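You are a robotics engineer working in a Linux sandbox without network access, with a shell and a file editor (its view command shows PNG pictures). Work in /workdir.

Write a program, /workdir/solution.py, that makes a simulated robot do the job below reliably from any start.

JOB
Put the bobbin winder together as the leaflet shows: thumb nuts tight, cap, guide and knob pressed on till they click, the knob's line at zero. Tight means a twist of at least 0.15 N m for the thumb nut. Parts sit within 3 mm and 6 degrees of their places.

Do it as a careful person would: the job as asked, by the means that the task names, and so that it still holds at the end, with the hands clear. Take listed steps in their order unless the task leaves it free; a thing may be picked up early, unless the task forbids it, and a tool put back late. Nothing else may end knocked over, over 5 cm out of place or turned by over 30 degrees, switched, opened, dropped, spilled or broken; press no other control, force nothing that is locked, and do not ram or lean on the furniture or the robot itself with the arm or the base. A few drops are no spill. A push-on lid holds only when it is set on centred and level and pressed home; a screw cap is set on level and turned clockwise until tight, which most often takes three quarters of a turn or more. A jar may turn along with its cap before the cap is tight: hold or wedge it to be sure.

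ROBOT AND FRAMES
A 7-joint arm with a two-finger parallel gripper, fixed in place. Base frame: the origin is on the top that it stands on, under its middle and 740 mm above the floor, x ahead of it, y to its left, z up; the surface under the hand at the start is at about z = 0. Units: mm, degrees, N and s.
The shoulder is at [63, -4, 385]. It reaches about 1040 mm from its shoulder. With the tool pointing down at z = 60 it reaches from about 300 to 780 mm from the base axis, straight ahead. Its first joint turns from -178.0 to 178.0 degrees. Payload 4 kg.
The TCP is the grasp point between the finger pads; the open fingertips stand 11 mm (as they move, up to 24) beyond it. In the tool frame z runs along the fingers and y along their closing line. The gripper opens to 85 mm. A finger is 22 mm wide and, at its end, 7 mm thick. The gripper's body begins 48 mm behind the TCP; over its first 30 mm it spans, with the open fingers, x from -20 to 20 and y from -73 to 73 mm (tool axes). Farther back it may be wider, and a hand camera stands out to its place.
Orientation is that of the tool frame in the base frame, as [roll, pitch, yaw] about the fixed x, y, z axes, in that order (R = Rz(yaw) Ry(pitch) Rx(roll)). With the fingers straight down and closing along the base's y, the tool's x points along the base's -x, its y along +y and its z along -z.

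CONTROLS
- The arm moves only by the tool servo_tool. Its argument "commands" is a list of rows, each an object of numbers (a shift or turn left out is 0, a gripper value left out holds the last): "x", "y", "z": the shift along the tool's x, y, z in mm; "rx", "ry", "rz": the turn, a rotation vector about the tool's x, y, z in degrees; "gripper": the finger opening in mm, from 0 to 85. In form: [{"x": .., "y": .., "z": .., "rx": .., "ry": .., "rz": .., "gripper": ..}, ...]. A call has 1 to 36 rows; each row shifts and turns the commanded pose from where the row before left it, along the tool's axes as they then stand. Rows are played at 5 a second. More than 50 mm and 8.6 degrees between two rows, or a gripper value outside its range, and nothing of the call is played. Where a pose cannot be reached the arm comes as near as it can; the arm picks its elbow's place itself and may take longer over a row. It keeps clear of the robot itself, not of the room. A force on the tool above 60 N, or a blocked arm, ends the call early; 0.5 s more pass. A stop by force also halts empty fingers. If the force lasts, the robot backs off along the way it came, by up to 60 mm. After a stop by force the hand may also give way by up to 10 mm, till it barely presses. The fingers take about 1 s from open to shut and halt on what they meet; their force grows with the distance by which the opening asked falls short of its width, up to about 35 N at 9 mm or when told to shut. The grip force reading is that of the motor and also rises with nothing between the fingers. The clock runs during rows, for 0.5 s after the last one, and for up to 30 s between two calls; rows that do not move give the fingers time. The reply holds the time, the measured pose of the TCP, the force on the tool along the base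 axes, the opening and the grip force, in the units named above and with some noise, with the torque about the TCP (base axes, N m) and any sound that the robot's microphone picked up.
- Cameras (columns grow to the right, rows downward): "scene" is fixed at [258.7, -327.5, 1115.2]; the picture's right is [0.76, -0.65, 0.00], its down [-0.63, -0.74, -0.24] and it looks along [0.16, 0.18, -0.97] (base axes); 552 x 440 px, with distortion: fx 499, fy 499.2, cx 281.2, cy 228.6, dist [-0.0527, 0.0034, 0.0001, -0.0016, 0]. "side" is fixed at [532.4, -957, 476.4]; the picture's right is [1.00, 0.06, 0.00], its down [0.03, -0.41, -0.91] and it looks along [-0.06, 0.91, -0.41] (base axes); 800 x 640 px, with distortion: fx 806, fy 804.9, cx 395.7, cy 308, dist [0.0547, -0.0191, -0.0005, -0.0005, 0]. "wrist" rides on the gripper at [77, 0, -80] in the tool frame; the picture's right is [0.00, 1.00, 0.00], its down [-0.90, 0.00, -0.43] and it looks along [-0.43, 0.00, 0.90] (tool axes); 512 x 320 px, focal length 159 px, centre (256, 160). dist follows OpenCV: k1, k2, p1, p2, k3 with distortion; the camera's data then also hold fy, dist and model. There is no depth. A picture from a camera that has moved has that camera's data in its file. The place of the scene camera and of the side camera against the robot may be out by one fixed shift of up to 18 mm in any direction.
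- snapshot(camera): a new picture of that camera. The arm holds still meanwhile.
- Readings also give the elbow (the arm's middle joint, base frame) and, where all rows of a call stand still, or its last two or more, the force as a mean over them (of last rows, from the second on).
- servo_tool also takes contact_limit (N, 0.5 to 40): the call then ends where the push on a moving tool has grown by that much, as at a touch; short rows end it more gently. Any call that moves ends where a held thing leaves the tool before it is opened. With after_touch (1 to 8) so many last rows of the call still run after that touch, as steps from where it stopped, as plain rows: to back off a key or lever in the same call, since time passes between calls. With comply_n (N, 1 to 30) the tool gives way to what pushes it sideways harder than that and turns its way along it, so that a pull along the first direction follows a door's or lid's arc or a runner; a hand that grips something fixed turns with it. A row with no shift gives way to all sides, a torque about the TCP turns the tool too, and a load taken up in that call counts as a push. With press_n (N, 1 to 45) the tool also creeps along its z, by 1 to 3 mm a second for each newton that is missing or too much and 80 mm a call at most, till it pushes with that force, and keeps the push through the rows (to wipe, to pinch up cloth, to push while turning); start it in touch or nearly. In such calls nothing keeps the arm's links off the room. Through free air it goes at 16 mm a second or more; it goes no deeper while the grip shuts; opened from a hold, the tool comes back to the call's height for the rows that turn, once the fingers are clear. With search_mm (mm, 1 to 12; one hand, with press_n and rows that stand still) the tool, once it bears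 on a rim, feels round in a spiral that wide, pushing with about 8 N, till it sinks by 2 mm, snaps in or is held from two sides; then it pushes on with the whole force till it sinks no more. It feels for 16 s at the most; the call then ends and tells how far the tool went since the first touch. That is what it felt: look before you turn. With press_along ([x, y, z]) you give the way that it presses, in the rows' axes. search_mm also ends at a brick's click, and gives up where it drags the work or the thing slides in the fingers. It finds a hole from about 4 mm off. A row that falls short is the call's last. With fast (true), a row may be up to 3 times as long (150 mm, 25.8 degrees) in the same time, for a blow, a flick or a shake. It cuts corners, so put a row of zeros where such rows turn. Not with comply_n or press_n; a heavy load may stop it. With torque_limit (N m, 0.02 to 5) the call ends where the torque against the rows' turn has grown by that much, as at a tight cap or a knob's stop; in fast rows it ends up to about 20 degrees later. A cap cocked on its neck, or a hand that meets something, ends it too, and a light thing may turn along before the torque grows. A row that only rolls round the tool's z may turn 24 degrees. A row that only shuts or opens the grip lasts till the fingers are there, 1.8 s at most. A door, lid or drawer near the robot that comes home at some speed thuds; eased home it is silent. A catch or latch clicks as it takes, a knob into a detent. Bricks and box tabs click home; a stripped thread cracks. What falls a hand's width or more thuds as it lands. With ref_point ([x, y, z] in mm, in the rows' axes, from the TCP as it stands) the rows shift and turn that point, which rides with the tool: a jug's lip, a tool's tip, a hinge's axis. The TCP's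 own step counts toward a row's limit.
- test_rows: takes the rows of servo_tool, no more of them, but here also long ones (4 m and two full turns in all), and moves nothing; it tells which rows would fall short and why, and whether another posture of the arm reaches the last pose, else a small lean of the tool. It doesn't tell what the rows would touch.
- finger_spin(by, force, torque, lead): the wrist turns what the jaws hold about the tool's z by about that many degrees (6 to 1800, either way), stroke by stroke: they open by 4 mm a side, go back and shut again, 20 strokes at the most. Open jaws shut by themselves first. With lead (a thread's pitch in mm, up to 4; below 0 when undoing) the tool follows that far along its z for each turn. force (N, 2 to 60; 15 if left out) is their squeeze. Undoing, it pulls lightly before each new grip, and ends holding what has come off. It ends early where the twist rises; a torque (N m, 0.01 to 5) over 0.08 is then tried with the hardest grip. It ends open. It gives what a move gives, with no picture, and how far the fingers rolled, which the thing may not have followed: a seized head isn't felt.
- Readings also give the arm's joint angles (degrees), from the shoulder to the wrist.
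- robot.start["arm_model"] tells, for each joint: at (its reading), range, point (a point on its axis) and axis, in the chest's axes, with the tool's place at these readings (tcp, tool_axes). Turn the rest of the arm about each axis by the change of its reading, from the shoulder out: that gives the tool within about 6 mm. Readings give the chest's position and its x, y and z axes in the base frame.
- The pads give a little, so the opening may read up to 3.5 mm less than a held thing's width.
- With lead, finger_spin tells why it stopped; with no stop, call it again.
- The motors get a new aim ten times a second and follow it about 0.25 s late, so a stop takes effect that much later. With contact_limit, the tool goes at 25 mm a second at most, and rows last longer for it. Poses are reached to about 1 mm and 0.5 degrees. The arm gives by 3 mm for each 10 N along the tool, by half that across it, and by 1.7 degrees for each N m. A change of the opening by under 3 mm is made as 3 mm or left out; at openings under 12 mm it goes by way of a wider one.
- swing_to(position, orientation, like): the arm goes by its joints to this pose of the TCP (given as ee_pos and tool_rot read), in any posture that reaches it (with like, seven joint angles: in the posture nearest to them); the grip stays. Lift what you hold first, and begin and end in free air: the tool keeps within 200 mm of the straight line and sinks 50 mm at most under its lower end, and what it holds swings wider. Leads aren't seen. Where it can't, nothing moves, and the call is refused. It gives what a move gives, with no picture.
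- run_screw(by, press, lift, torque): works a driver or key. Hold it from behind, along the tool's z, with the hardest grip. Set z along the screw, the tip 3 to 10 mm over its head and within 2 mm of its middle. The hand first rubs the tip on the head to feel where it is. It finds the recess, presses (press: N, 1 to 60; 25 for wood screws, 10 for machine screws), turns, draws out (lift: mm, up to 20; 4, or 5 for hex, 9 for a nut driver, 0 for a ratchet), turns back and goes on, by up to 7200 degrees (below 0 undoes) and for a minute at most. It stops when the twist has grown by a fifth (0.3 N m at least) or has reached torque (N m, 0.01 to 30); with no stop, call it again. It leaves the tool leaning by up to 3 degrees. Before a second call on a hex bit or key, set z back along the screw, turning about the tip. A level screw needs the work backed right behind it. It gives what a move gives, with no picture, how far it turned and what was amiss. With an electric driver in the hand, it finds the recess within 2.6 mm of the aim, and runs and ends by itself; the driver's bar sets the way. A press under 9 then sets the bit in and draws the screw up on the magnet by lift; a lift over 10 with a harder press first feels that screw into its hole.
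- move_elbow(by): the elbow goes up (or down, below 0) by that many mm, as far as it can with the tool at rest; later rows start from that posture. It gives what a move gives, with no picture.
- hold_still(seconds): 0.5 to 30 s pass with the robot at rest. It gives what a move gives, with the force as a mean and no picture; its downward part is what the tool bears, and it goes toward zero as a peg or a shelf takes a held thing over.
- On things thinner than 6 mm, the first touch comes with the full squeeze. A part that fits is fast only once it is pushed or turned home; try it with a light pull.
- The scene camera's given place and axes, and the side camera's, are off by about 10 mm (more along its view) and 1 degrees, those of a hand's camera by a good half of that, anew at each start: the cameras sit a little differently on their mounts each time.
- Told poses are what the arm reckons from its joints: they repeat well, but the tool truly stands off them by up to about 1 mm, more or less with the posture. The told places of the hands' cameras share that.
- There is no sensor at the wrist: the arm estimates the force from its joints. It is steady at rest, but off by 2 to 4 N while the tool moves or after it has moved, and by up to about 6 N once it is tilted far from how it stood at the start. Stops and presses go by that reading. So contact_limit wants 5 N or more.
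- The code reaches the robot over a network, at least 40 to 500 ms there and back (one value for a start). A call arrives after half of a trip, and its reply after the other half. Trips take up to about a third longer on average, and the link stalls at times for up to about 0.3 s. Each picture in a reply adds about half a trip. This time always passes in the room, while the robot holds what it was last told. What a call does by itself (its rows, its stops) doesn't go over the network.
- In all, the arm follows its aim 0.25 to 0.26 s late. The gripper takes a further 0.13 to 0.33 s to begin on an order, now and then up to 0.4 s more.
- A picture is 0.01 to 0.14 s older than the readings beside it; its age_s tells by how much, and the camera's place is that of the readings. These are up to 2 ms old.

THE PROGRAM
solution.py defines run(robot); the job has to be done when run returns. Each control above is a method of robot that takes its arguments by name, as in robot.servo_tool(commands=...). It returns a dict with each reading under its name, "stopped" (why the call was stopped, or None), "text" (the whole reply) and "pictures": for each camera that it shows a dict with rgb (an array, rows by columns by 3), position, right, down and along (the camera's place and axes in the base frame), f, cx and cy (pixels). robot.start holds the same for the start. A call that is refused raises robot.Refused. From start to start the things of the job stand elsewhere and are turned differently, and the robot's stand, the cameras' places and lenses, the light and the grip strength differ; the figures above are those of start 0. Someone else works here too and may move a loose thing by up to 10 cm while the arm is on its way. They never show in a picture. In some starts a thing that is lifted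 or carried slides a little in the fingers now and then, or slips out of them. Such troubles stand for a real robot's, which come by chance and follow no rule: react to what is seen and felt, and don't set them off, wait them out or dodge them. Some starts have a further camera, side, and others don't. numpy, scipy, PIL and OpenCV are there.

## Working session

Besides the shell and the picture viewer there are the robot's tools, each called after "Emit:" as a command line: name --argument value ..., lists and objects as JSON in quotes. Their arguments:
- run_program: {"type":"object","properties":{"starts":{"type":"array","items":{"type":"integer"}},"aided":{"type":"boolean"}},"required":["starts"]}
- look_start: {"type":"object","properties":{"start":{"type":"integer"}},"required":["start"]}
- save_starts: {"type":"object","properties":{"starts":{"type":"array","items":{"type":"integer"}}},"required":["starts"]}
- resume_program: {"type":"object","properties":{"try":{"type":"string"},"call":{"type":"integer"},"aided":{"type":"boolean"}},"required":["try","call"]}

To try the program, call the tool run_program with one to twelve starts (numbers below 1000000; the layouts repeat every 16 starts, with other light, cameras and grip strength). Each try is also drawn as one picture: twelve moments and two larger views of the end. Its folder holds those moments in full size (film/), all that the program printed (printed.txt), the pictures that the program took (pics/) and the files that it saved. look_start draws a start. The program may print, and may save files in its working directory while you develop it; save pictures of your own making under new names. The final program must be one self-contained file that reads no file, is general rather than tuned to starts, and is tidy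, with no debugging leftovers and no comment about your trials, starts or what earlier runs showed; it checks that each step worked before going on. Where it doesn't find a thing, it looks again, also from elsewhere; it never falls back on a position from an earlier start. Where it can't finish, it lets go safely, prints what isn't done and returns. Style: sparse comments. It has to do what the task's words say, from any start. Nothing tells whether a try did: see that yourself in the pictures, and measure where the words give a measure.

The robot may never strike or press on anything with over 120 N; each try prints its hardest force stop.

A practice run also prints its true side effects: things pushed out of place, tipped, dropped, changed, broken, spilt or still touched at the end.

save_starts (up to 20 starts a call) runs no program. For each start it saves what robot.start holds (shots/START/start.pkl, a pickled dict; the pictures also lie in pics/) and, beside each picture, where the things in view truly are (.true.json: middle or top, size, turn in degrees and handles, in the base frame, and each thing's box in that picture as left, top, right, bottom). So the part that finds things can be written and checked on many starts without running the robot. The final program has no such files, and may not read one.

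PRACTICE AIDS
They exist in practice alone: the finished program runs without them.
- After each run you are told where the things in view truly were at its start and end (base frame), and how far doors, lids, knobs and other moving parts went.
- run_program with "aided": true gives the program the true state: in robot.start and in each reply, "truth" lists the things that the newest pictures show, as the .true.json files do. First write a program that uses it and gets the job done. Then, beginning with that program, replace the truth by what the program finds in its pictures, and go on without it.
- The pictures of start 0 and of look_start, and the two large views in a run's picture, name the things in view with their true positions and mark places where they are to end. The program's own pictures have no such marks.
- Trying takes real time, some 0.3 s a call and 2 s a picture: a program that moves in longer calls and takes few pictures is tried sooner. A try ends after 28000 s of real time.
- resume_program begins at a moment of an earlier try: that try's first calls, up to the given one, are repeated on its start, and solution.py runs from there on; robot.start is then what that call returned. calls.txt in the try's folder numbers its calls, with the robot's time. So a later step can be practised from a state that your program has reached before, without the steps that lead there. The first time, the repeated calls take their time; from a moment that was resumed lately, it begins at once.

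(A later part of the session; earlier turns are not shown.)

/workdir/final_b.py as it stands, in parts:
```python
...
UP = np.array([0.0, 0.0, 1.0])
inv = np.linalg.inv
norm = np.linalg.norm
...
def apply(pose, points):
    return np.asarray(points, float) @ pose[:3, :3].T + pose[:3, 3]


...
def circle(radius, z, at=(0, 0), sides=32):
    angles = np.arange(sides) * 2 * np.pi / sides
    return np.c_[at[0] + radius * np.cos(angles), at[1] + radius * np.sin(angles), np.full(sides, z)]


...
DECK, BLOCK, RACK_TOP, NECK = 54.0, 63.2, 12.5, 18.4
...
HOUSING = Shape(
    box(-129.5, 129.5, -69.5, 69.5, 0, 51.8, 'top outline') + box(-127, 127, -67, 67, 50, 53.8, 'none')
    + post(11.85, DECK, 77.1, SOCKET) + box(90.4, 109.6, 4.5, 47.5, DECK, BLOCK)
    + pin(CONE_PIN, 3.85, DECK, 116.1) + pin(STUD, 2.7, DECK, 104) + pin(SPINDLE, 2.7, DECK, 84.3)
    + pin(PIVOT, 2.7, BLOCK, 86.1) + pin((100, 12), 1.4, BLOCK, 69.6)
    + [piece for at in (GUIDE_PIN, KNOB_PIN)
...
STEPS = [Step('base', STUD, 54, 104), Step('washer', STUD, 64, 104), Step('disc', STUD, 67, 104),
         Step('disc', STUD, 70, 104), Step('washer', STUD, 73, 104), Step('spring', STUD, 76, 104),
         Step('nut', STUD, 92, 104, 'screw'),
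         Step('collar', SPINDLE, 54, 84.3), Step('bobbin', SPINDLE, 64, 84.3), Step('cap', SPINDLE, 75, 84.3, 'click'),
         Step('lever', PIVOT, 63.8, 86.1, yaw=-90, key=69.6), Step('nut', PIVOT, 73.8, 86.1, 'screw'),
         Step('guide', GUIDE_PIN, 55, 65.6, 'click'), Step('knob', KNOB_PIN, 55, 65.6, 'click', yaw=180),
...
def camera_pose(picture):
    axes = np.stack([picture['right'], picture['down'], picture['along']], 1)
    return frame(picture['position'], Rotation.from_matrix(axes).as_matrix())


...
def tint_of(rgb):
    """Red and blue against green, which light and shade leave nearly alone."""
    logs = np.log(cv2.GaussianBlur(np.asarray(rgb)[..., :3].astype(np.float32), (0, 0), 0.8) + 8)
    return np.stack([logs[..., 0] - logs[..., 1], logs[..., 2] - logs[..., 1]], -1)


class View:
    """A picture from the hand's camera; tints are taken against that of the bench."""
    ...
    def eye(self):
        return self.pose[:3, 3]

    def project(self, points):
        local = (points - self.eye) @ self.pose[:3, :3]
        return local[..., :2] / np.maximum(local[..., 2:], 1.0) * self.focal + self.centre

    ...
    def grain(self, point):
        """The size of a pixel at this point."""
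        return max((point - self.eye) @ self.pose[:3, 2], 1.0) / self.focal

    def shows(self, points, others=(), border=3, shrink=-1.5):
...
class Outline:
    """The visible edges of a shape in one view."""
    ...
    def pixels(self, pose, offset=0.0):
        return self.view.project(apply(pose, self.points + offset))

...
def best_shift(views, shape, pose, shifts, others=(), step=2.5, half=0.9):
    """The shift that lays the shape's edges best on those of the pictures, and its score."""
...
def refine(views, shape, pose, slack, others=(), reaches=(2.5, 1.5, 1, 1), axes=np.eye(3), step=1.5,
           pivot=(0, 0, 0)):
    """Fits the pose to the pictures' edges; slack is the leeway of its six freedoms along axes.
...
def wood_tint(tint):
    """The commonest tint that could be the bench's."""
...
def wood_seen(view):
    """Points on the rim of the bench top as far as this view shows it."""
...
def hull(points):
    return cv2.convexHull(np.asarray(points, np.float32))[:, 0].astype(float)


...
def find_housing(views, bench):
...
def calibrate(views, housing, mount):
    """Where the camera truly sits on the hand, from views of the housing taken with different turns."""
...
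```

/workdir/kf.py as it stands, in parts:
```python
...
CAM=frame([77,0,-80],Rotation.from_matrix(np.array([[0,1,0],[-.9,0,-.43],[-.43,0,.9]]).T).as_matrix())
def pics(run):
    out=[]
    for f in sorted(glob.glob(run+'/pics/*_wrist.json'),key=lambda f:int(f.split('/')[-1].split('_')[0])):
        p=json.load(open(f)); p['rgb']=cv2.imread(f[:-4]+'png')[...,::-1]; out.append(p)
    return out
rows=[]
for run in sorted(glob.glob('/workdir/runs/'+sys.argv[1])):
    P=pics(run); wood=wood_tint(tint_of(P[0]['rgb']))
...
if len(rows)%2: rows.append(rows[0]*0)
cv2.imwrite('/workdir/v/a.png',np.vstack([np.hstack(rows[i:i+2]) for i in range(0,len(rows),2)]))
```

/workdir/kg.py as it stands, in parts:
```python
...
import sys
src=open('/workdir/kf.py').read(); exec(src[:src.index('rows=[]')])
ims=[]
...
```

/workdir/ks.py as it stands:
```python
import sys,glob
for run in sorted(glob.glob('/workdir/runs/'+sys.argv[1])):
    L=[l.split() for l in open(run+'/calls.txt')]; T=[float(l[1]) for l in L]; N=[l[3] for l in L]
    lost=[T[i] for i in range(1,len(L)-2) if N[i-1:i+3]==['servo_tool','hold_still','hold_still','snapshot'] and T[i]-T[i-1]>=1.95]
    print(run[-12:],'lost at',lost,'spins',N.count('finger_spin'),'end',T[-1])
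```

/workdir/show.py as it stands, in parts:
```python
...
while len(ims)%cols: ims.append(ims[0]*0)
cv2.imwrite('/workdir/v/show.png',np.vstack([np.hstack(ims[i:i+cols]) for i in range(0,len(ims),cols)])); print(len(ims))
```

```bash
cd /workdir && cp final_b.py solution.py && md5sum solution.py && cat > kh.py <<'E'
"""kh.py RUNGLOB: guide height from the best side views taken after it was fitted"""
import sys
src=open('/workdir/kf.py').read(); exec(src[:src.index('rows=[]')])
rows=[]
for run in sorted(glob.glob('/workdir/runs/'+sys.argv[1])):
    P=pics(run); wood=wood_tint(tint_of(P[0]['rgb']))
    mk=lambda p,m,g=85: View(p,CAM,m,camera_pose(p)@inv(CAM),g,wood)
    V=[mk(p,np.eye(4)) for p in P[:26]]
    high=[v for v in V[1:] if v.tool[2,3]>330]
    outline=hull(np.vstack([wood_seen(v) for v in high])); H=find_housing(high,outline)
    close=[v for v in V if norm(v.eye-apply(H,DECK*UP))<240][:7]
    mount,H=calibrate(close,H,np.eye(4))
    late=[mk(p,mount,45) for p in P[-52:]]
    s=STEPS[12]; parts=[(t.kind.shape,H@t.seat) for t in STEPS[:17] if t is not s]; c=apply(H@s.seat,s.kind.centre)
    side=lambda v:norm((v.eye-c)[:2])/norm(v.eye-c)
    vs=sorted([v for v in late if v.shows(apply(H@s.seat,s.kind.shape.corners),parts,shrink=0).mean()>.95],key=lambda v:v.grain(c)/side(v))[:6]
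    ims=[];out=[]
    for v in vs:
        h=refine([v],HOUSING,H,(1.5,1.5,.6,0,0,.5),parts,step=2,pivot=HOUSING.middle)[0]; seat=h@s.seat
        p=best_shift([v],s.kind.shape,seat,np.arange(-3,12,.5)[:,None]*UP,[(HOUSING,h)])[0]
        p,q=refine([v],s.kind.shape,p,(.3,.3,1.5,0,0,0),[(HOUSING,h)]); out.append(f"{(inv(seat)@p)[2,3]:+.1f} q{q:.2f} g{v.grain(c)/side(v):.1f}")
        u=v.project(c); im=cv2.resize(cv2.getRectSubPix(v.rgb[...,::-1].astype(np.uint8),(56,56),tuple(map(float,u))),None,fx=4,fy=4,interpolation=cv2.INTER_CUBIC)
        for x in (Outline(v,s.kind.shape,seat,step=2).pixels(seat)-u+27.5)*4+1.5: cv2.circle(im,tuple(map(int,x.round())),1,(0,0,255),-1)
        ims.append(im)
    while len(ims)<6: ims.append(np.zeros((224,224,3),np.uint8))
    rows.append(np.hstack(ims)); print(run[-3:],out)
cv2.imwrite('/workdir/v/a.png',np.vstack(rows))
E
OMP_NUM_THREADS=1 timeout 500 python kh.py '057_start26[124]'
```

```text
385037c9c87eb46547ae5a391f57f4e5  solution.py
261 ['+0.5 q0.73 g1.2', '+0.3 q0.75 g1.3', '+0.1 q0.76 g1.5', '+1.6 q0.17 g1.5', '-0.9 q0.66 g1.7', '+1.2 q0.62 g1.7']
262 ['-0.2 q0.42 g0.9', '-0.1 q0.56 g1.1', '-0.1 q0.79 g1.3', '-0.2 q0.57 g1.5', '+9.6 q0.36 g1.9', '-0.4 q0.61 g1.9']
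264 ['-0.3 q0.68 g1.0', '+0.0 q0.62 g1.1', '-0.2 q0.58 g1.1', '-0.1 q0.72 g1.1', '-0.3 q0.76 g1.5', '-0.1 q0.47 g1.5']
```

View /workdir/v/a.png

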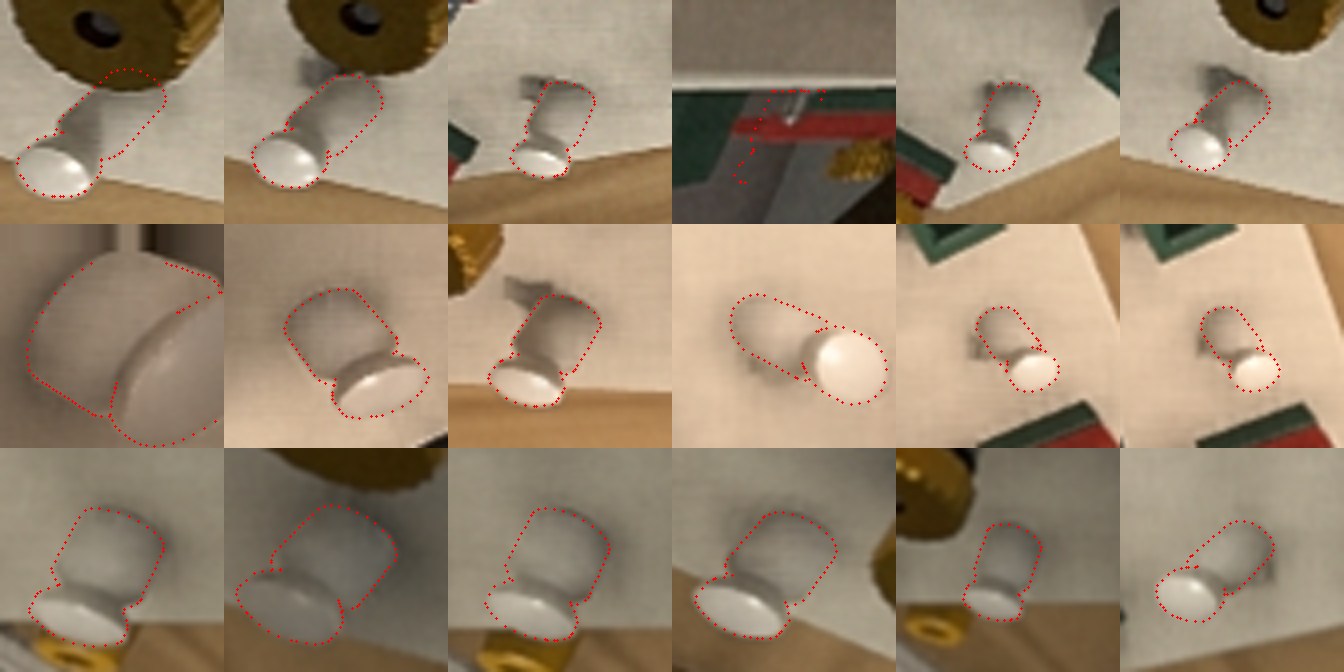

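Emit:
run_program --starts '[265,266,267,268,269,270,271,272,273,274,275,276]' --aided false

```text
start 265: the program ran to its end; ended at 1767 s after 776 calls; force stops 0; side effects: none; picture: runs/062_start265/film.png
truly, at the start (base frame, mm): winder housing middle [414.0, -39.0, 58.0], turned -45.0 degrees; tension base middle [513.0, 45.0, 5.0], turned 130.0 degrees; felt washer middle [289.0, 266.0, 26.0], turned -46.0 degrees; tension disc middle [248.0, 309.0, 26.0], turned -46.0 degrees; tension disc middle [331.0, 223.0, 26.0], turned -46.0 degrees; felt washer middle [373.0, 180.0, 26.0], turned -46.0 degrees; tension spring middle [224.0, -107.0, 8.0], turned 36.0 degrees; stop lever middle [308.0, -172.0, 5.0], turned 160.0 degrees; drive collar middle [603.0, -51.0, 5.0], turned 133.0 degrees; empty bobbin middle [499.0, -198.0, 6.0], turned -128.0 degrees; felt pad middle [397.0, 302.0, 5.0], turned 148.0 degrees; cone holder middle [286.0, 114.0, 21.0], turned -157.0 degrees; quilting thread cone middle [173.0, 255.0, 50.0], turned -21.0 degrees; square mast middle [213.0, 345.0, 89.0], turned -46.0 degrees; eyelet bar middle [769.0, -310.0, 14.0], turned 66.0 degrees; thumb nut middle [201.0, -47.0, 7.0], turned -170.0 degrees
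truly, at the end (base frame, mm): winder housing middle [414.0, -39.0, 58.0], turned -45.0 degrees; tension base middle [394.0, -70.0, 59.0], turned 115.0 degrees; felt washer middle [394.0, -70.0, 74.0], turned -105.0 degrees; tension disc middle [394.0, -70.0, 71.0], turned -61.0 degrees; tension disc middle [394.0, -69.0, 68.0], turned -105.0 degrees; felt washer middle [393.0, -70.0, 65.0], turned -90.0 degrees; tension spring middle [394.0, -70.0, 84.0], turned 51.0 degrees; stop lever middle [496.0, -98.0, 69.0], turned -135.0 degrees; drive collar middle [453.0, -132.0, 59.0], turned 13.0 degrees; empty bobbin middle [454.0, -133.0, 70.0], turned 37.0 degrees; felt pad middle [371.0, 49.0, 59.0], turned 95.0 degrees; cone holder middle [372.0, 48.0, 84.0], turned -174.0 degrees; quilting thread cone middle [373.0, 47.0, 113.0], turned -127.0 degrees; square mast middle [418.0, 3.0, 129.0], turned -135.0 degrees; eyelet bar middle [417.0, 3.0, 198.0], turned 135.0 degrees; thumb nut middle [394.0, -70.0, 99.0], turned 166.0 degrees
The bobbin winder is assembled.

start 266: the program ran to its end; ended at 1713 s after 795 calls; force stops 0; side effects: none; picture: runs/062_start266/film.png
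truly, at the start (base frame, mm): winder housing middle [268.0, -164.0, 58.0], turned -92.0 degrees; tension base middle [131.0, -251.0, 5.0], turned -113.0 degrees; felt washer middle [430.0, 202.0, 26.0], turned -84.0 degrees; tension disc middle [424.0, 262.0, 26.0], turned -84.0 degrees; tension disc middle [435.0, 143.0, 26.0], turned -84.0 degrees; felt washer middle [441.0, 83.0, 26.0], turned -84.0 degrees; tension spring middle [132.0, -58.0, 8.0], turned -53.0 degrees; stop lever middle [87.0, -174.0, 5.0], turned 76.0 degrees; drive collar middle [425.0, -30.0, 5.0], turned -62.0 degrees; empty bobbin middle [273.0, -399.0, 6.0], turned -135.0 degrees; felt pad middle [225.0, 64.0, 5.0], turned 148.0 degrees; cone holder middle [351.0, 18.0, 21.0], turned -178.0 degrees; quilting thread cone middle [222.0, 242.0, 50.0], turned -74.0 degrees; square mast middle [419.0, 312.0, 89.0], turned -84.0 degrees; eyelet bar middle [404.0, -200.0, 14.0], turned -80.0 degrees; thumb nut middle [348.0, 254.0, 7.0], turned 94.0 degrees
truly, at the end (base frame, mm): winder housing middle [268.0, -164.0, 58.0], turned -92.0 degrees; tension base middle [232.0, -170.0, 59.0], turned -56.0 degrees; felt washer middle [232.0, -170.0, 74.0], turned -153.0 degrees; tension disc middle [232.0, -171.0, 71.0], turned -92.0 degrees; tension disc middle [232.0, -171.0, 68.0], turned -152.0 degrees; felt washer middle [231.0, -170.0, 65.0], turned -137.0 degrees; tension spring middle [232.0, -170.0, 84.0], turned -37.0 degrees; stop lever middle [279.0, -264.0, 69.0], turned 178.0 degrees; drive collar middle [226.0, -256.0, 59.0], turned -95.0 degrees; empty bobbin middle [226.0, -257.0, 70.0], turned -137.0 degrees; felt pad middle [303.0, -74.0, 59.0], turned 118.0 degrees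; cone holder middle [304.0, -73.0, 84.0], turned 165.0 degrees; quilting thread cone middle [304.0, -73.0, 113.0], turned -152.0 degrees; square mast middle [301.0, -138.0, 129.0], turned -2.0 degrees; eyelet bar middle [301.0, -138.0, 198.0], turned -92.0 degrees; thumb nut middle [231.0, -170.0, 99.0], turned 172.0 degrees
The bobbin winder is assembled.

start 267: the program ran to its end; ended at 1563 s after 771 calls; force stops 0; side effects: none; picture: runs/062_start267/film.png
truly, at the start (base frame, mm): winder housing middle [451.0, 55.0, 58.0], turned -59.0 degrees; tension base middle [268.0, 140.0, 5.0], turned 76.0 degrees; felt washer middle [232.0, 299.0, 26.0], turned -48.0 degrees; tension disc middle [192.0, 344.0, 26.0], turned -48.0 degrees; tension disc middle [272.0, 255.0, 26.0], turned -48.0 degrees; felt washer middle [312.0, 210.0, 26.0], turned -48.0 degrees; tension spring middle [10.0, 436.0, 8.0], turned 128.0 degrees; stop lever middle [336.0, -148.0, 5.0], turned -175.0 degrees; drive collar middle [571.0, -245.0, 5.0], turned 4.0 degrees; empty bobbin middle [413.0, -206.0, 6.0], turned 35.0 degrees; felt pad middle [166.0, -85.0, 5.0], turned 150.0 degrees; cone holder middle [297.0, 344.0, 21.0], turned -139.0 degrees; quilting thread cone middle [7.0, 269.0, 50.0], turned -23.0 degrees; square mast middle [158.0, 381.0, 89.0], turned -48.0 degrees; eyelet bar middle [710.0, -42.0, 14.0], turned -12.0 degrees; thumb nut middle [158.0, 223.0, 7.0], turned -20.0 degrees
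truly, at the end (base frame, mm): winder housing middle [451.0, 55.0, 58.0], turned -59.0 degrees; tension base middle [425.0, 30.0, 59.0], turned 47.0 degrees; felt washer middle [424.0, 30.0, 74.0], turned -103.0 degrees; tension disc middle [425.0, 30.0, 71.0], turned -43.0 degrees; tension disc middle [424.0, 30.0, 68.0], turned -102.0 degrees; felt washer middle [424.0, 30.0, 65.0], turned -88.0 degrees; tension spring middle [425.0, 30.0, 84.0], turned 114.0 degrees; stop lever middle [517.0, -22.0, 69.0], turned -149.0 degrees; drive collar middle [468.0, -45.0, 59.0], turned -99.0 degrees; empty bobbin middle [468.0, -45.0, 70.0], turned 52.0 degrees; felt pad middle [431.0, 150.0, 59.0], turned -163.0 degrees; cone holder middle [430.0, 150.0, 84.0], turned -31.0 degrees; quilting thread cone middle [431.0, 149.0, 113.0], turned 53.0 degrees; square mast middle [465.0, 95.0, 129.0], turned -58.0 degrees; eyelet bar middle [464.0, 95.0, 198.0], turned 121.0 degrees; thumb nut middle [424.0, 30.0, 99.0], turned -115.0 degrees
The bobbin winder is assembled.

start 268: the program ran to its end; ended at 1609 s after 773 calls; force stops 0; side effects: none; picture: runs/062_start268/film.png
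truly, at the start (base frame, mm): winder housing middle [438.0, -64.0, 58.0], turned 71.0 degrees; tension base middle [446.0, 364.0, 5.0], turned -159.0 degrees; felt washer middle [251.0, 293.0, 26.0], turned -45.0 degrees; tension disc middle [209.0, 336.0, 26.0], turned -45.0 degrees; tension disc middle [293.0, 251.0, 26.0], turned -45.0 degrees; felt washer middle [336.0, 209.0, 26.0], turned -45.0 degrees; tension spring middle [188.0, 195.0, 8.0], turned -97.0 degrees; stop lever middle [626.0, -135.0, 5.0], turned -99.0 degrees; drive collar middle [585.0, -383.0, 5.0], turned 91.0 degrees; empty bobbin middle [324.0, -260.0, 6.0], turned 9.0 degrees; felt pad middle [240.0, 54.0, 5.0], turned -42.0 degrees; cone holder middle [83.0, 379.0, 21.0], turned 146.0 degrees; quilting thread cone middle [278.0, 478.0, 50.0], turned -75.0 degrees; square mast middle [173.0, 371.0, 89.0], turned -45.0 degrees; eyelet bar middle [724.0, -211.0, 14.0], turned -9.0 degrees; thumb nut middle [131.0, 297.0, 7.0], turned 25.0 degrees
truly, at the end (base frame, mm): winder housing middle [437.0, -64.0, 58.0], turned 71.0 degrees; tension base middle [474.0, -69.0, 59.0], turned 32.0 degrees; felt washer middle [474.0, -69.0, 74.0], turned -109.0 degrees; tension disc middle [475.0, -69.0, 71.0], turned -50.0 degrees; tension disc middle [474.0, -69.0, 68.0], turned -94.0 degrees; felt washer middle [474.0, -69.0, 65.0], turned -80.0 degrees; tension spring middle [474.0, -69.0, 84.0], turned -162.0 degrees; stop lever middle [456.0, 35.0, 69.0], turned -20.0 degrees; drive collar middle [504.0, 12.0, 59.0], turned -139.0 degrees; empty bobbin middle [505.0, 12.0, 70.0], turned 50.0 degrees; felt pad middle [377.0, -140.0, 59.0], turned -115.0 degrees; cone holder middle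 [377.0, -141.0, 84.0], turned 158.0 degrees; quilting thread cone middle [376.0, -141.0, 113.0], turned -169.0 degrees; square mast middle [398.0, -79.0, 129.0], turned -19.0 degrees; eyelet bar middle [398.0, -79.0, 198.0], turned -109.0 degrees; thumb nut middle [474.0, -69.0, 99.0], turned 103.0 degrees
The bobbin winder is assembled.

start 269: the program ran to its end; ended at 1799 s after 871 calls; force stops 0; side effects: none; picture: runs/062_start269/film.png
truly, at the start (base frame, mm): winder housing middle [177.0, -438.0, 58.0], turned 8.0 degrees; tension base middle [561.0, -40.0, 5.0], turned -108.0 degrees; felt washer middle [375.0, 34.0, 26.0], turned -88.0 degrees; tension disc middle [373.0, 94.0, 26.0], turned -88.0 degrees; tension disc middle [377.0, -25.0, 26.0], turned -88.0 degrees; felt washer middle [379.0, -85.0, 26.0], turned -88.0 degrees; tension spring middle [79.0, -317.0, 8.0], turned -160.0 degrees; stop lever middle [222.0, -560.0, 5.0], turned -165.0 degrees; drive collar middle [321.0, -255.0, 5.0], turned -82.0 degrees; empty bobbin middle [145.0, -580.0, 6.0], turned -130.0 degrees; felt pad middle [248.0, -245.0, 5.0], turned 125.0 degrees; cone holder middle [266.0, 207.0, 21.0], turned 56.0 degrees; quilting thread cone middle [456.0, 163.0, 50.0], turned -176.0 degrees; square mast middle [371.0, 144.0, 89.0], turned -88.0 degrees; eyelet bar middle [431.0, -526.0, 14.0], turned 94.0 degrees; thumb nut middle [403.0, -185.0, 7.0], turned 34.0 degrees
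truly, at the end (base frame, mm): winder housing middle [177.0, -438.0, 58.0], turned 8.0 degrees; tension base middle [191.0, -472.0, 59.0], turned 95.0 degrees; felt washer middle [190.0, -472.0, 74.0], turned -172.0 degrees; tension disc middle [190.0, -473.0, 71.0], turned -127.0 degrees; tension disc middle [190.0, -471.0, 68.0], turned -172.0 degrees; felt washer middle [190.0, -472.0, 65.0], turned -157.0 degrees; tension spring middle [190.0, -472.0, 84.0], turned 117.0 degrees; stop lever middle [274.0, -407.0, 69.0], turned -81.0 degrees; drive collar middle [275.0, -462.0, 59.0], turned -102.0 degrees; empty bobbin middle [276.0, -462.0, 70.0], turned -76.0 degrees; felt pad middle [81.0, -420.0, 59.0], turned 77.0 degrees; cone holder middle [82.0, -419.0, 84.0], turned 20.0 degrees; quilting thread cone middle [82.0, -420.0, 113.0], turned 13.0 degrees; square mast middle [146.0, -410.0, 129.0], turned -172.0 degrees; eyelet bar middle [146.0, -410.0, 198.0], turned -172.0 degrees; thumb nut middle [190.0, -472.0, 99.0], turned -42.0 degrees
The bobbin winder is assembled.

start 270: the program ran to its end; ended at 1797 s after 755 calls; force stops 0; side effects: none; picture: runs/062_start270/film.png
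truly, at the start (base frame, mm): winder housing middle [520.0, -115.0, 58.0], turned 125.0 degrees; tension base middle [186.0, 164.0, 5.0], turned 138.0 degrees; felt washer middle [322.0, 223.0, 26.0], turned -45.0 degrees; tension disc middle [279.0, 265.0, 26.0], turned -45.0 degrees; tension disc middle [364.0, 180.0, 26.0], turned -45.0 degrees; felt washer middle [407.0, 138.0, 26.0], turned -45.0 degrees; tension spring middle [205.0, 238.0, 8.0], turned 69.0 degrees; stop lever middle [351.0, -212.0, 5.0], turned 81.0 degrees; drive collar middle [336.0, -126.0, 5.0], turned -148.0 degrees; empty bobbin middle [458.0, -304.0, 6.0], turned -90.0 degrees; felt pad middle [377.0, 304.0, 5.0], turned -84.0 degrees; cone holder middle [344.0, 1.0, 21.0], turned -177.0 degrees; quilting thread cone middle [464.0, 357.0, 50.0], turned -113.0 degrees; square mast middle [244.0, 301.0, 89.0], turned -45.0 degrees; eyelet bar middle [768.0, -256.0, 14.0], turned -40.0 degrees; thumb nut middle [224.0, 3.0, 7.0], turned 52.0 degrees
truly, at the end (base frame, mm): winder housing middle [520.0, -115.0, 58.0], turned 125.0 degrees; tension base middle [545.0, -88.0, 59.0], turned -53.0 degrees; felt washer middle [544.0, -88.0, 74.0], turned -99.0 degrees; tension disc middle [545.0, -87.0, 71.0], turned -55.0 degrees; tension disc middle [545.0, -87.0, 68.0], turned -85.0 degrees; felt washer middle [545.0, -87.0, 65.0], turned -71.0 degrees; tension spring middle [545.0, -88.0, 84.0], turned -106.0 degrees; stop lever middle [450.0, -41.0, 69.0], turned 35.0 degrees; drive collar middle [497.0, -15.0, 59.0], turned -112.0 degrees; empty bobbin middle [497.0, -15.0, 70.0], turned 140.0 degrees; felt pad middle [547.0, -209.0, 59.0], turned 65.0 degrees; cone holder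 middle [547.0, -209.0, 84.0], turned 158.0 degrees; quilting thread cone middle [547.0, -209.0, 113.0], turned 97.0 degrees; square mast middle [509.0, -155.0, 129.0], turned -55.0 degrees; eyelet bar middle [510.0, -155.0, 198.0], turned -55.0 degrees; thumb nut middle [433.0, -53.0, 81.0], turned -2.0 degrees
The bobbin winder is assembled.

start 271: the program ran to its end; ended at 2739 s after 1175 calls; force stops 0; side effects: none; picture: runs/062_start271/film.png
truly, at the start (base frame, mm): winder housing middle [156.0, -243.0, 58.0], turned -178.0 degrees; tension base middle [340.0, -305.0, 5.0], turned 85.0 degrees; felt washer middle [368.0, 62.0, 26.0], turned -89.0 degrees; tension disc middle [368.0, 122.0, 26.0], turned -89.0 degrees; tension disc middle [369.0, 2.0, 26.0], turned -89.0 degrees; felt washer middle [370.0, -58.0, 26.0], turned -89.0 degrees; tension spring middle [466.0, -38.0, 8.0], turned 87.0 degrees; stop lever middle [382.0, -455.0, 5.0], turned 59.0 degrees; drive collar middle [216.0, -409.0, 5.0], turned 28.0 degrees; empty bobbin middle [40.0, -479.0, 6.0], turned 52.0 degrees; felt pad middle [360.0, -200.0, 5.0], turned 115.0 degrees; cone holder middle [219.0, -103.0, 21.0], turned -27.0 degrees; quilting thread cone middle [277.0, 130.0, 50.0], turned -93.0 degrees; square mast middle [367.0, 172.0, 89.0], turned -89.0 degrees; eyelet bar middle [401.0, -663.0, 14.0], turned -18.0 degrees; thumb nut middle [285.0, -49.0, 7.0], turned 88.0 degrees
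truly, at the end (base frame, mm): winder housing middle [156.0, -243.0, 58.0], turned -178.0 degrees; tension base middle [146.0, -208.0, 59.0], turned 73.0 degrees; felt washer middle [147.0, -208.0, 74.0], turned -172.0 degrees; tension disc middle [146.0, -208.0, 71.0], turned -118.0 degrees; tension disc middle [147.0, -208.0, 68.0], turned -164.0 degrees; felt washer middle [147.0, -208.0, 65.0], turned -148.0 degrees; tension spring middle [146.0, -207.0, 84.0], turned -140.0 degrees; stop lever middle [56.0, -263.0, 69.0], turned 92.0 degrees; drive collar middle [60.0, -210.0, 59.0], turned 16.0 degrees; empty bobbin middle [60.0, -210.0, 70.0], turned 53.0 degrees; felt pad middle [249.0, -272.0, 59.0], turned 116.0 degrees; cone holder middle [249.0, -273.0, 84.0], turned -70.0 degrees; quilting thread cone middle [249.0, -273.0, 113.0], turned -106.0 degrees; square mast middle [184.0, -275.0, 129.0], turned -88.0 degrees; eyelet bar middle [184.0, -275.0, 198.0], turned 2.0 degrees; thumb nut middle [57.0, -283.0, 81.0], turned -3.0 degrees
The bobbin winder is assembled.

start 272: the program ran to its end; ended at 1923 s after 809 calls; force stops 0; side effects: none; picture: runs/062_start272/film.png
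truly, at the start (base frame, mm): winder housing middle [469.0, -42.0, 58.0], turned -60.0 degrees; tension base middle [259.0, 50.0, 5.0], turned 10.0 degrees; felt washer middle [308.0, 298.0, 26.0], turned -48.0 degrees; tension disc middle [268.0, 343.0, 26.0], turned -48.0 degrees; tension disc middle [348.0, 254.0, 26.0], turned -48.0 degrees; felt washer middle [388.0, 210.0, 26.0], turned -48.0 degrees; tension spring middle [93.0, 229.0, 8.0], turned -38.0 degrees; stop lever middle [390.0, -186.0, 5.0], turned 74.0 degrees; drive collar middle [645.0, -422.0, 5.0], turned 98.0 degrees; empty bobbin middle [566.0, -261.0, 6.0], turned -62.0 degrees; felt pad middle [216.0, -55.0, 5.0], turned -105.0 degrees; cone holder middle [227.0, 459.0, 21.0], turned -94.0 degrees; quilting thread cone middle [195.0, 274.0, 50.0], turned 43.0 degrees; square mast middle [234.0, 380.0, 89.0], turned -48.0 degrees; eyelet bar middle [643.0, -13.0, 14.0], turned -55.0 degrees; thumb nut middle [237.0, 193.0, 7.0], turned 100.0 degrees
truly, at the end (base frame, mm): winder housing middle [469.0, -42.0, 58.0], turned -60.0 degrees; tension base middle [443.0, -67.0, 59.0], turned -34.0 degrees; felt washer middle [442.0, -67.0, 74.0], turned -119.0 degrees; tension disc middle [442.0, -67.0, 71.0], turned -59.0 degrees; tension disc middle [442.0, -67.0, 68.0], turned -105.0 degrees; felt washer middle [442.0, -67.0, 65.0], turned -90.0 degrees; tension spring middle [442.0, -67.0, 84.0], turned -143.0 degrees; stop lever middle [533.0, -121.0, 69.0], turned -150.0 degrees; drive collar middle [484.0, -143.0, 59.0], turned -6.0 degrees; empty bobbin middle [483.0, -143.0, 70.0], turned -31.0 degrees; felt pad middle [451.0, 53.0, 59.0], turned -74.0 degrees; cone holder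 middle [451.0, 54.0, 84.0], turned -49.0 degrees; quilting thread cone middle [451.0, 53.0, 113.0], turned 89.0 degrees; square mast middle [483.0, -3.0, 129.0], turned -150.0 degrees; eyelet bar middle [483.0, -3.0, 198.0], turned 120.0 degrees; thumb nut middle [442.0, -67.0, 99.0], turned 7.0 degrees
The bobbin winder is assembled.

start 273: the program ran to its end; ended at 1652 s after 769 calls; force stops 0; side effects: none; picture: runs/062_start273/film.png
truly, at the start (base frame, mm): winder housing middle [527.0, -38.0, 58.0], turned 132.0 degrees; tension base middle [325.0, -24.0, 5.0], turned -119.0 degrees; felt washer middle [298.0, 211.0, 26.0], turned -42.0 degrees; tension disc middle [254.0, 251.0, 26.0], turned -42.0 degrees; tension disc middle [342.0, 170.0, 26.0], turned -42.0 degrees; felt washer middle [387.0, 130.0, 26.0], turned -42.0 degrees; tension spring middle [334.0, 347.0, 8.0], turned -126.0 degrees; stop lever middle [445.0, -131.0, 5.0], turned 179.0 degrees; drive collar middle [672.0, -326.0, 5.0], turned 165.0 degrees; empty bobbin middle [532.0, -237.0, 6.0], turned 66.0 degrees; felt pad middle [303.0, -208.0, 5.0], turned 139.0 degrees; cone holder middle [357.0, -73.0, 21.0], turned 126.0 degrees; quilting thread cone middle [177.0, 388.0, 50.0], turned 175.0 degrees; square mast middle [217.0, 285.0, 89.0], turned -42.0 degrees; eyelet bar middle [517.0, -454.0, 14.0], turned 49.0 degrees; thumb nut middle [292.0, 67.0, 7.0], turned -7.0 degrees
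truly, at the end (base frame, mm): winder housing middle [527.0, -38.0, 58.0], turned 132.0 degrees; tension base middle [549.0, -8.0, 59.0], turned -93.0 degrees; felt washer middle [549.0, -8.0, 74.0], turned -93.0 degrees; tension disc middle [549.0, -8.0, 71.0], turned -48.0 degrees; tension disc middle [549.0, -8.0, 68.0], turned -78.0 degrees; felt washer middle [549.0, -8.0, 65.0], turned -63.0 degrees; tension spring middle [550.0, -8.0, 84.0], turned 49.0 degrees; stop lever middle [449.0, 26.0, 69.0], turned 42.0 degrees; drive collar middle [493.0, 57.0, 59.0], turned 11.0 degrees; empty bobbin middle [494.0, 58.0, 70.0], turned 150.0 degrees; felt pad middle [563.0, -128.0, 59.0], turned -164.0 degrees; cone holder middle [564.0, -128.0, 84.0], turned 120.0 degrees; quilting thread cone middle [565.0, -128.0, 113.0], turned 172.0 degrees; square mast middle [521.0, -79.0, 129.0], turned -50.0 degrees; eyelet bar middle [521.0, -79.0, 198.0], turned 131.0 degrees; thumb nut middle [549.0, -8.0, 99.0], turned -67.0 degrees
The bobbin winder is assembled.

start 274: the program ran to its end; ended at 1778 s after 784 calls; force stops 0; side effects: none; picture: runs/062_start274/film.png
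truly, at the start (base frame, mm): winder housing middle [413.0, -109.0, 58.0], turned -42.0 degrees; tension base middle [243.0, -172.0, 5.0], turned 176.0 degrees; felt washer middle [312.0, 186.0, 26.0], turned -42.0 degrees; tension disc middle [267.0, 226.0, 26.0], turned -42.0 degrees; tension disc middle [357.0, 146.0, 26.0], turned -42.0 degrees; felt washer middle [401.0, 106.0, 26.0], turned -42.0 degrees; tension spring middle [315.0, -277.0, 8.0], turned 100.0 degrees; stop lever middle [774.0, -360.0, 5.0], turned 69.0 degrees; drive collar middle [639.0, -101.0, 5.0], turned -43.0 degrees; empty bobbin middle [419.0, -305.0, 6.0], turned 6.0 degrees; felt pad middle [519.0, -15.0, 5.0], turned 137.0 degrees; cone holder middle [434.0, 52.0, 21.0], turned 119.0 degrees; quilting thread cone middle [107.0, 333.0, 50.0], turned -90.0 degrees; square mast middle [230.0, 259.0, 89.0], turned -42.0 degrees; eyelet bar middle [798.0, -189.0, 14.0], turned 114.0 degrees; thumb nut middle [294.0, 41.0, 7.0], turned -74.0 degrees
truly, at the end (base frame, mm): winder housing middle [413.0, -109.0, 58.0], turned -42.0 degrees; tension base middle [394.0, -140.0, 59.0], turned -166.0 degrees; felt washer middle [395.0, -140.0, 71.0], turned -103.0 degrees; tension disc middle [502.0, 1.0, 2.0], turned 44.0 degrees; tension disc middle [394.0, -140.0, 68.0], turned -102.0 degrees; felt washer middle [395.0, -140.0, 65.0], turned -88.0 degrees; tension spring middle [394.0, -140.0, 81.0], turned 119.0 degrees; stop lever middle [498.0, -165.0, 69.0], turned -132.0 degrees; drive collar middle [457.0, -201.0, 59.0], turned 66.0 degrees; empty bobbin middle [456.0, -200.0, 70.0], turned -94.0 degrees; felt pad middle [367.0, -23.0, 59.0], turned 122.0 degrees; cone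 holder middle [367.0, -23.0, 84.0], turned 107.0 degrees; quilting thread cone middle [366.0, -23.0, 113.0], turned -88.0 degrees; square mast middle [415.0, -67.0, 129.0], turned -132.0 degrees; eyelet bar middle [415.0, -67.0, 198.0], turned -42.0 degrees; thumb nut middle [395.0, -141.0, 96.0], turned 175.0 degrees
The bobbin winder is assembled.

start 275: the program ran to its end; ended at 1584 s after 761 calls; force stops 0; side effects: none; picture: runs/062_start275/film.png
truly, at the start (base frame, mm): winder housing middle [450.0, -81.0, 58.0], turned -46.0 degrees; tension base middle [273.0, -126.0, 5.0], turned 160.0 degrees; felt washer middle [327.0, 220.0, 26.0], turned -47.0 degrees; tension disc middle [287.0, 264.0, 26.0], turned -47.0 degrees; tension disc middle [368.0, 176.0, 26.0], turned -47.0 degrees; felt washer middle [409.0, 132.0, 26.0], turned -47.0 degrees; tension spring middle [457.0, 283.0, 8.0], turned -120.0 degrees; stop lever middle [528.0, 88.0, 5.0], turned -27.0 degrees; drive collar middle [737.0, -209.0, 5.0], turned 125.0 degrees; empty bobbin middle [673.0, -345.0, 6.0], turned -50.0 degrees; felt pad middle [356.0, -233.0, 5.0], turned -74.0 degrees; cone holder middle [527.0, 7.0, 21.0], turned -136.0 degrees; quilting thread cone middle [225.0, 405.0, 50.0], turned 169.0 degrees; square mast middle [253.0, 301.0, 89.0], turned -47.0 degrees; eyelet bar middle [851.0, -150.0, 14.0], turned 180.0 degrees; thumb nut middle [234.0, 29.0, 7.0], turned -82.0 degrees
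truly, at the end (base frame, mm): winder housing middle [450.0, -81.0, 58.0], turned -46.0 degrees; tension base middle [430.0, -112.0, 59.0], turned 175.0 degrees; felt washer middle [430.0, -111.0, 74.0], turned -106.0 degrees; tension disc middle [430.0, -111.0, 71.0], turned -61.0 degrees; tension disc middle [430.0, -111.0, 68.0], turned -90.0 degrees; felt washer middle [430.0, -112.0, 65.0], turned -95.0 degrees; tension spring middle [430.0, -112.0, 84.0], turned 28.0 degrees; stop lever middle [530.0, -142.0, 69.0], turned -136.0 degrees; drive collar middle [488.0, -174.0, 59.0], turned 3.0 degrees; empty bobbin middle [488.0, -175.0, 70.0], turned -155.0 degrees; felt pad middle [410.0, 7.0, 59.0], turned -47.0 degrees; cone holder middle [410.0, 7.0, 84.0], turned -137.0 degrees; quilting thread cone middle [411.0, 8.0, 113.0], turned 94.0 degrees; square mast middle [455.0, -39.0, 129.0], turned -46.0 degrees; eyelet bar middle [455.0, -39.0, 198.0], turned -46.0 degrees; thumb nut middle [545.0, -128.0, 81.0], turned -35.0 degrees
The bobbin winder is assembled.

start 276: the program ran to its end; ended at 1602 s after 759 calls; force stops 0; side effects: none; picture: runs/062_start276/film.png
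truly, at the start (base frame, mm): winder housing middle [431.0, -92.0, 58.0], turned -45.0 degrees; tension base middle [249.0, 28.0, 5.0], turned -46.0 degrees; felt washer middle [303.0, 223.0, 26.0], turned -47.0 degrees; tension disc middle [262.0, 267.0, 26.0], turned -47.0 degrees; tension disc middle [344.0, 179.0, 26.0], turned -47.0 degrees; felt washer middle [385.0, 135.0, 26.0], turned -47.0 degrees; tension spring middle [484.0, 35.0, 8.0], turned 140.0 degrees; stop lever middle [409.0, -305.0, 5.0], turned -78.0 degrees; drive collar middle [658.0, -342.0, 5.0], turned -153.0 degrees; empty bobbin middle [588.0, -175.0, 6.0], turned -18.0 degrees; felt pad middle [381.0, 318.0, 5.0], turned -95.0 degrees; cone holder middle [263.0, -151.0, 21.0], turned 42.0 degrees; quilting thread cone middle [175.0, 378.0, 50.0], turned -76.0 degrees; square mast middle [228.0, 303.0, 89.0], turned -47.0 degrees; eyelet bar middle [802.0, -225.0, 14.0], turned -123.0 degrees; thumb nut middle [171.0, -13.0, 7.0], turned -113.0 degrees
truly, at the end (base frame, mm): winder housing middle [431.0, -92.0, 58.0], turned -45.0 degrees; tension base middle [411.0, -123.0, 59.0], turned -90.0 degrees; felt washer middle [411.0, -123.0, 74.0], turned -105.0 degrees; tension disc middle [410.0, -123.0, 71.0], turned -59.0 degrees; tension disc middle [411.0, -123.0, 68.0], turned -90.0 degrees; felt washer middle [411.0, -123.0, 65.0], turned -90.0 degrees; tension spring middle [411.0, -123.0, 84.0], turned -24.0 degrees; stop lever middle [513.0, -152.0, 69.0], turned -135.0 degrees; drive collar middle [470.0, -185.0, 59.0], turned 178.0 degrees; empty bobbin middle [469.0, -185.0, 70.0], turned -18.0 degrees; felt pad middle [389.0, -3.0, 59.0], turned -152.0 degrees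; cone holder middle [390.0, -4.0, 84.0], turned 74.0 degrees; quilting thread cone middle [390.0, -4.0, 113.0], turned -61.0 degrees; square mast middle [435.0, -50.0, 129.0], turned -45.0 degrees; eyelet bar middle [435.0, -50.0, 198.0], turned -46.0 degrees; thumb nut middle [527.0, -138.0, 81.0], turned 153.0 degrees
The bobbin winder is assembled.
```

```bash
cd /workdir; python ks.py '062_*'; cat > fs.py <<'E'
"""fs.py RUN t0 t1 [scale] [cols] [crop]: montage of a final-build run's wrist pictures between two times"""
import sys,glob,json,numpy as np,cv2
run='/workdir/runs/'+sys.argv[1]; t0,t1=float(sys.argv[2]),float(sys.argv[3])
sc=float(sys.argv[4]) if len(sys.argv)>4 else .7; cols=int(sys.argv[5]) if len(sys.argv)>5 else 4
S=[l.split() for l in open(run+'/calls.txt') if 'snapshot' in l]
F=sorted(glob.glob(run+'/pics/*_wrist.png'),key=lambda f:int(f.split('/')[-1].split('_')[0]))[1:]
ims=[]
for s,f in zip(S,F):
    if t0<=float(s[1])<=t1:
        im=cv2.resize(cv2.imread(f),None,fx=sc,fy=sc,interpolation=cv2.INTER_AREA); cv2.putText(im,f"{s[1]} c{s[0]} {f.split('/')[-1][:3]}",(3,14),0,.5,(0,255,255),1); ims.append(im)
print(len(S),len(F),len(ims))
while len(ims)%cols: ims.append(ims[0]*0)
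cv2.imwrite('/workdir/v/show.png',np.vstack([np.hstack(ims[i:i+cols]) for i in range(0,len(ims),cols)]))
E
awk '$2>290 && $2<470 {printf "%s:%s:%s ", $1,$2,substr($4,1,2)} END{print ""}' runs/062_start274/calls.txt
```

```text
062_start265 lost at [] spins 6 end 1767.2
062_start266 lost at [] spins 6 end 1712.8
062_start267 lost at [] spins 6 end 1562.7
062_start268 lost at [] spins 6 end 1609.1
062_start269 lost at [] spins 6 end 1799.4
062_start270 lost at [] spins 6 end 1796.5
062_start271 lost at [561.4, 883.1] spins 15 end 2739.2
062_start272 lost at [1713.0] spins 6 end 1922.9
062_start273 lost at [] spins 6 end 1652.3
062_start274 lost at [339.2, 985.2] spins 8 end 1778.2
062_start275 lost at [906.5] spins 6 end 1584.3
062_start276 lost at [] spins 6 end 1602.2
154:290.1:ho 155:290.3:sn 156:293.6:sw 157:294.9:ho 158:295.1:sn 159:296.7:se 160:298.0:ho 161:298.2:sn 162:299.9:se 163:301.8:se 164:303.7:se 165:305.4:se 166:306.6:ho 167:306.9:sn 168:308.5:se 169:310.2:se 170:311.5:ho 171:311.7:sn 172:313.4:se 173:316.9:sw 174:318.1:ho 175:318.3:sn 176:322.7:se 177:324.0:ho 178:324.2:sn 179:325.6:se 180:327.3:se 181:328.6:se 182:330.4:se 183:331.7:ho 184:331.9:sn 185:334.6:sw 186:336.5:se 187:339.2:ho 188:340.4:ho 189:340.6:sn 190:343.4:sw 191:344.6:ho 192:344.8:sn 193:349.3:sw 194:350.5:ho 195:350.8:sn 196:354.6:sw 197:355.9:ho 198:356.1:sn 199:359.5:sw 200:360.7:ho 201:360.9:sn 202:367.6:sw 203:368.9:ho 204:369.1:sn 205:374.0:sw 206:375.2:ho 207:375.4:sn 208:381.1:sw 209:382.3:ho 210:382.6:sn 211:385.4:sw 212:386.6:ho 213:386.9:sn 214:389.2:se 215:391.6:sw 216:393.9:sw 217:395.1:ho 218:395.4:sn 219:399.5:se 220:400.7:ho 221:400.9:sn 222:402.4:se 223:404.1:se 224:405.4:se 225:407.3:se 226:408.5:ho 227:408.7:sn 228:412.5:sw 229:413.7:ho 230:413.9:sn 231:415.6:se 232:416.8:ho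 233:417.0:sn 234:418.5:se 235:420.6:se 236:422.3:se 237:423.8:se 238:425.0:ho 239:425.2:sn 240:426.7:se 241:428.5:se 242:429.7:ho 243:429.9:sn 244:431.3:se 245:433.5:sw 246:434.7:ho 247:434.9:sn 248:438.9:se 249:440.1:ho 250:440.3:sn 251:441.8:se 252:443.3:se 253:444.4:se 254:446.3:se 255:447.5:ho 256:447.8:sn 257:449.9:sw 258:451.1:ho 259:451.3:sn 260:453.1:se 261:454.3:ho 262:454.5:sn 263:456.0:se 264:457.9:se 265:459.7:se 266:461.2:se 267:462.4:ho 268:462.7:sn 269:464.4:se 270:466.2:se 271:467.4:ho 272:467.6:sn 273:469.4:se 
```

```bash
cd /workdir && python fs.py 062_start274 330 396 0.75 4
```

```text
185 185 11
```

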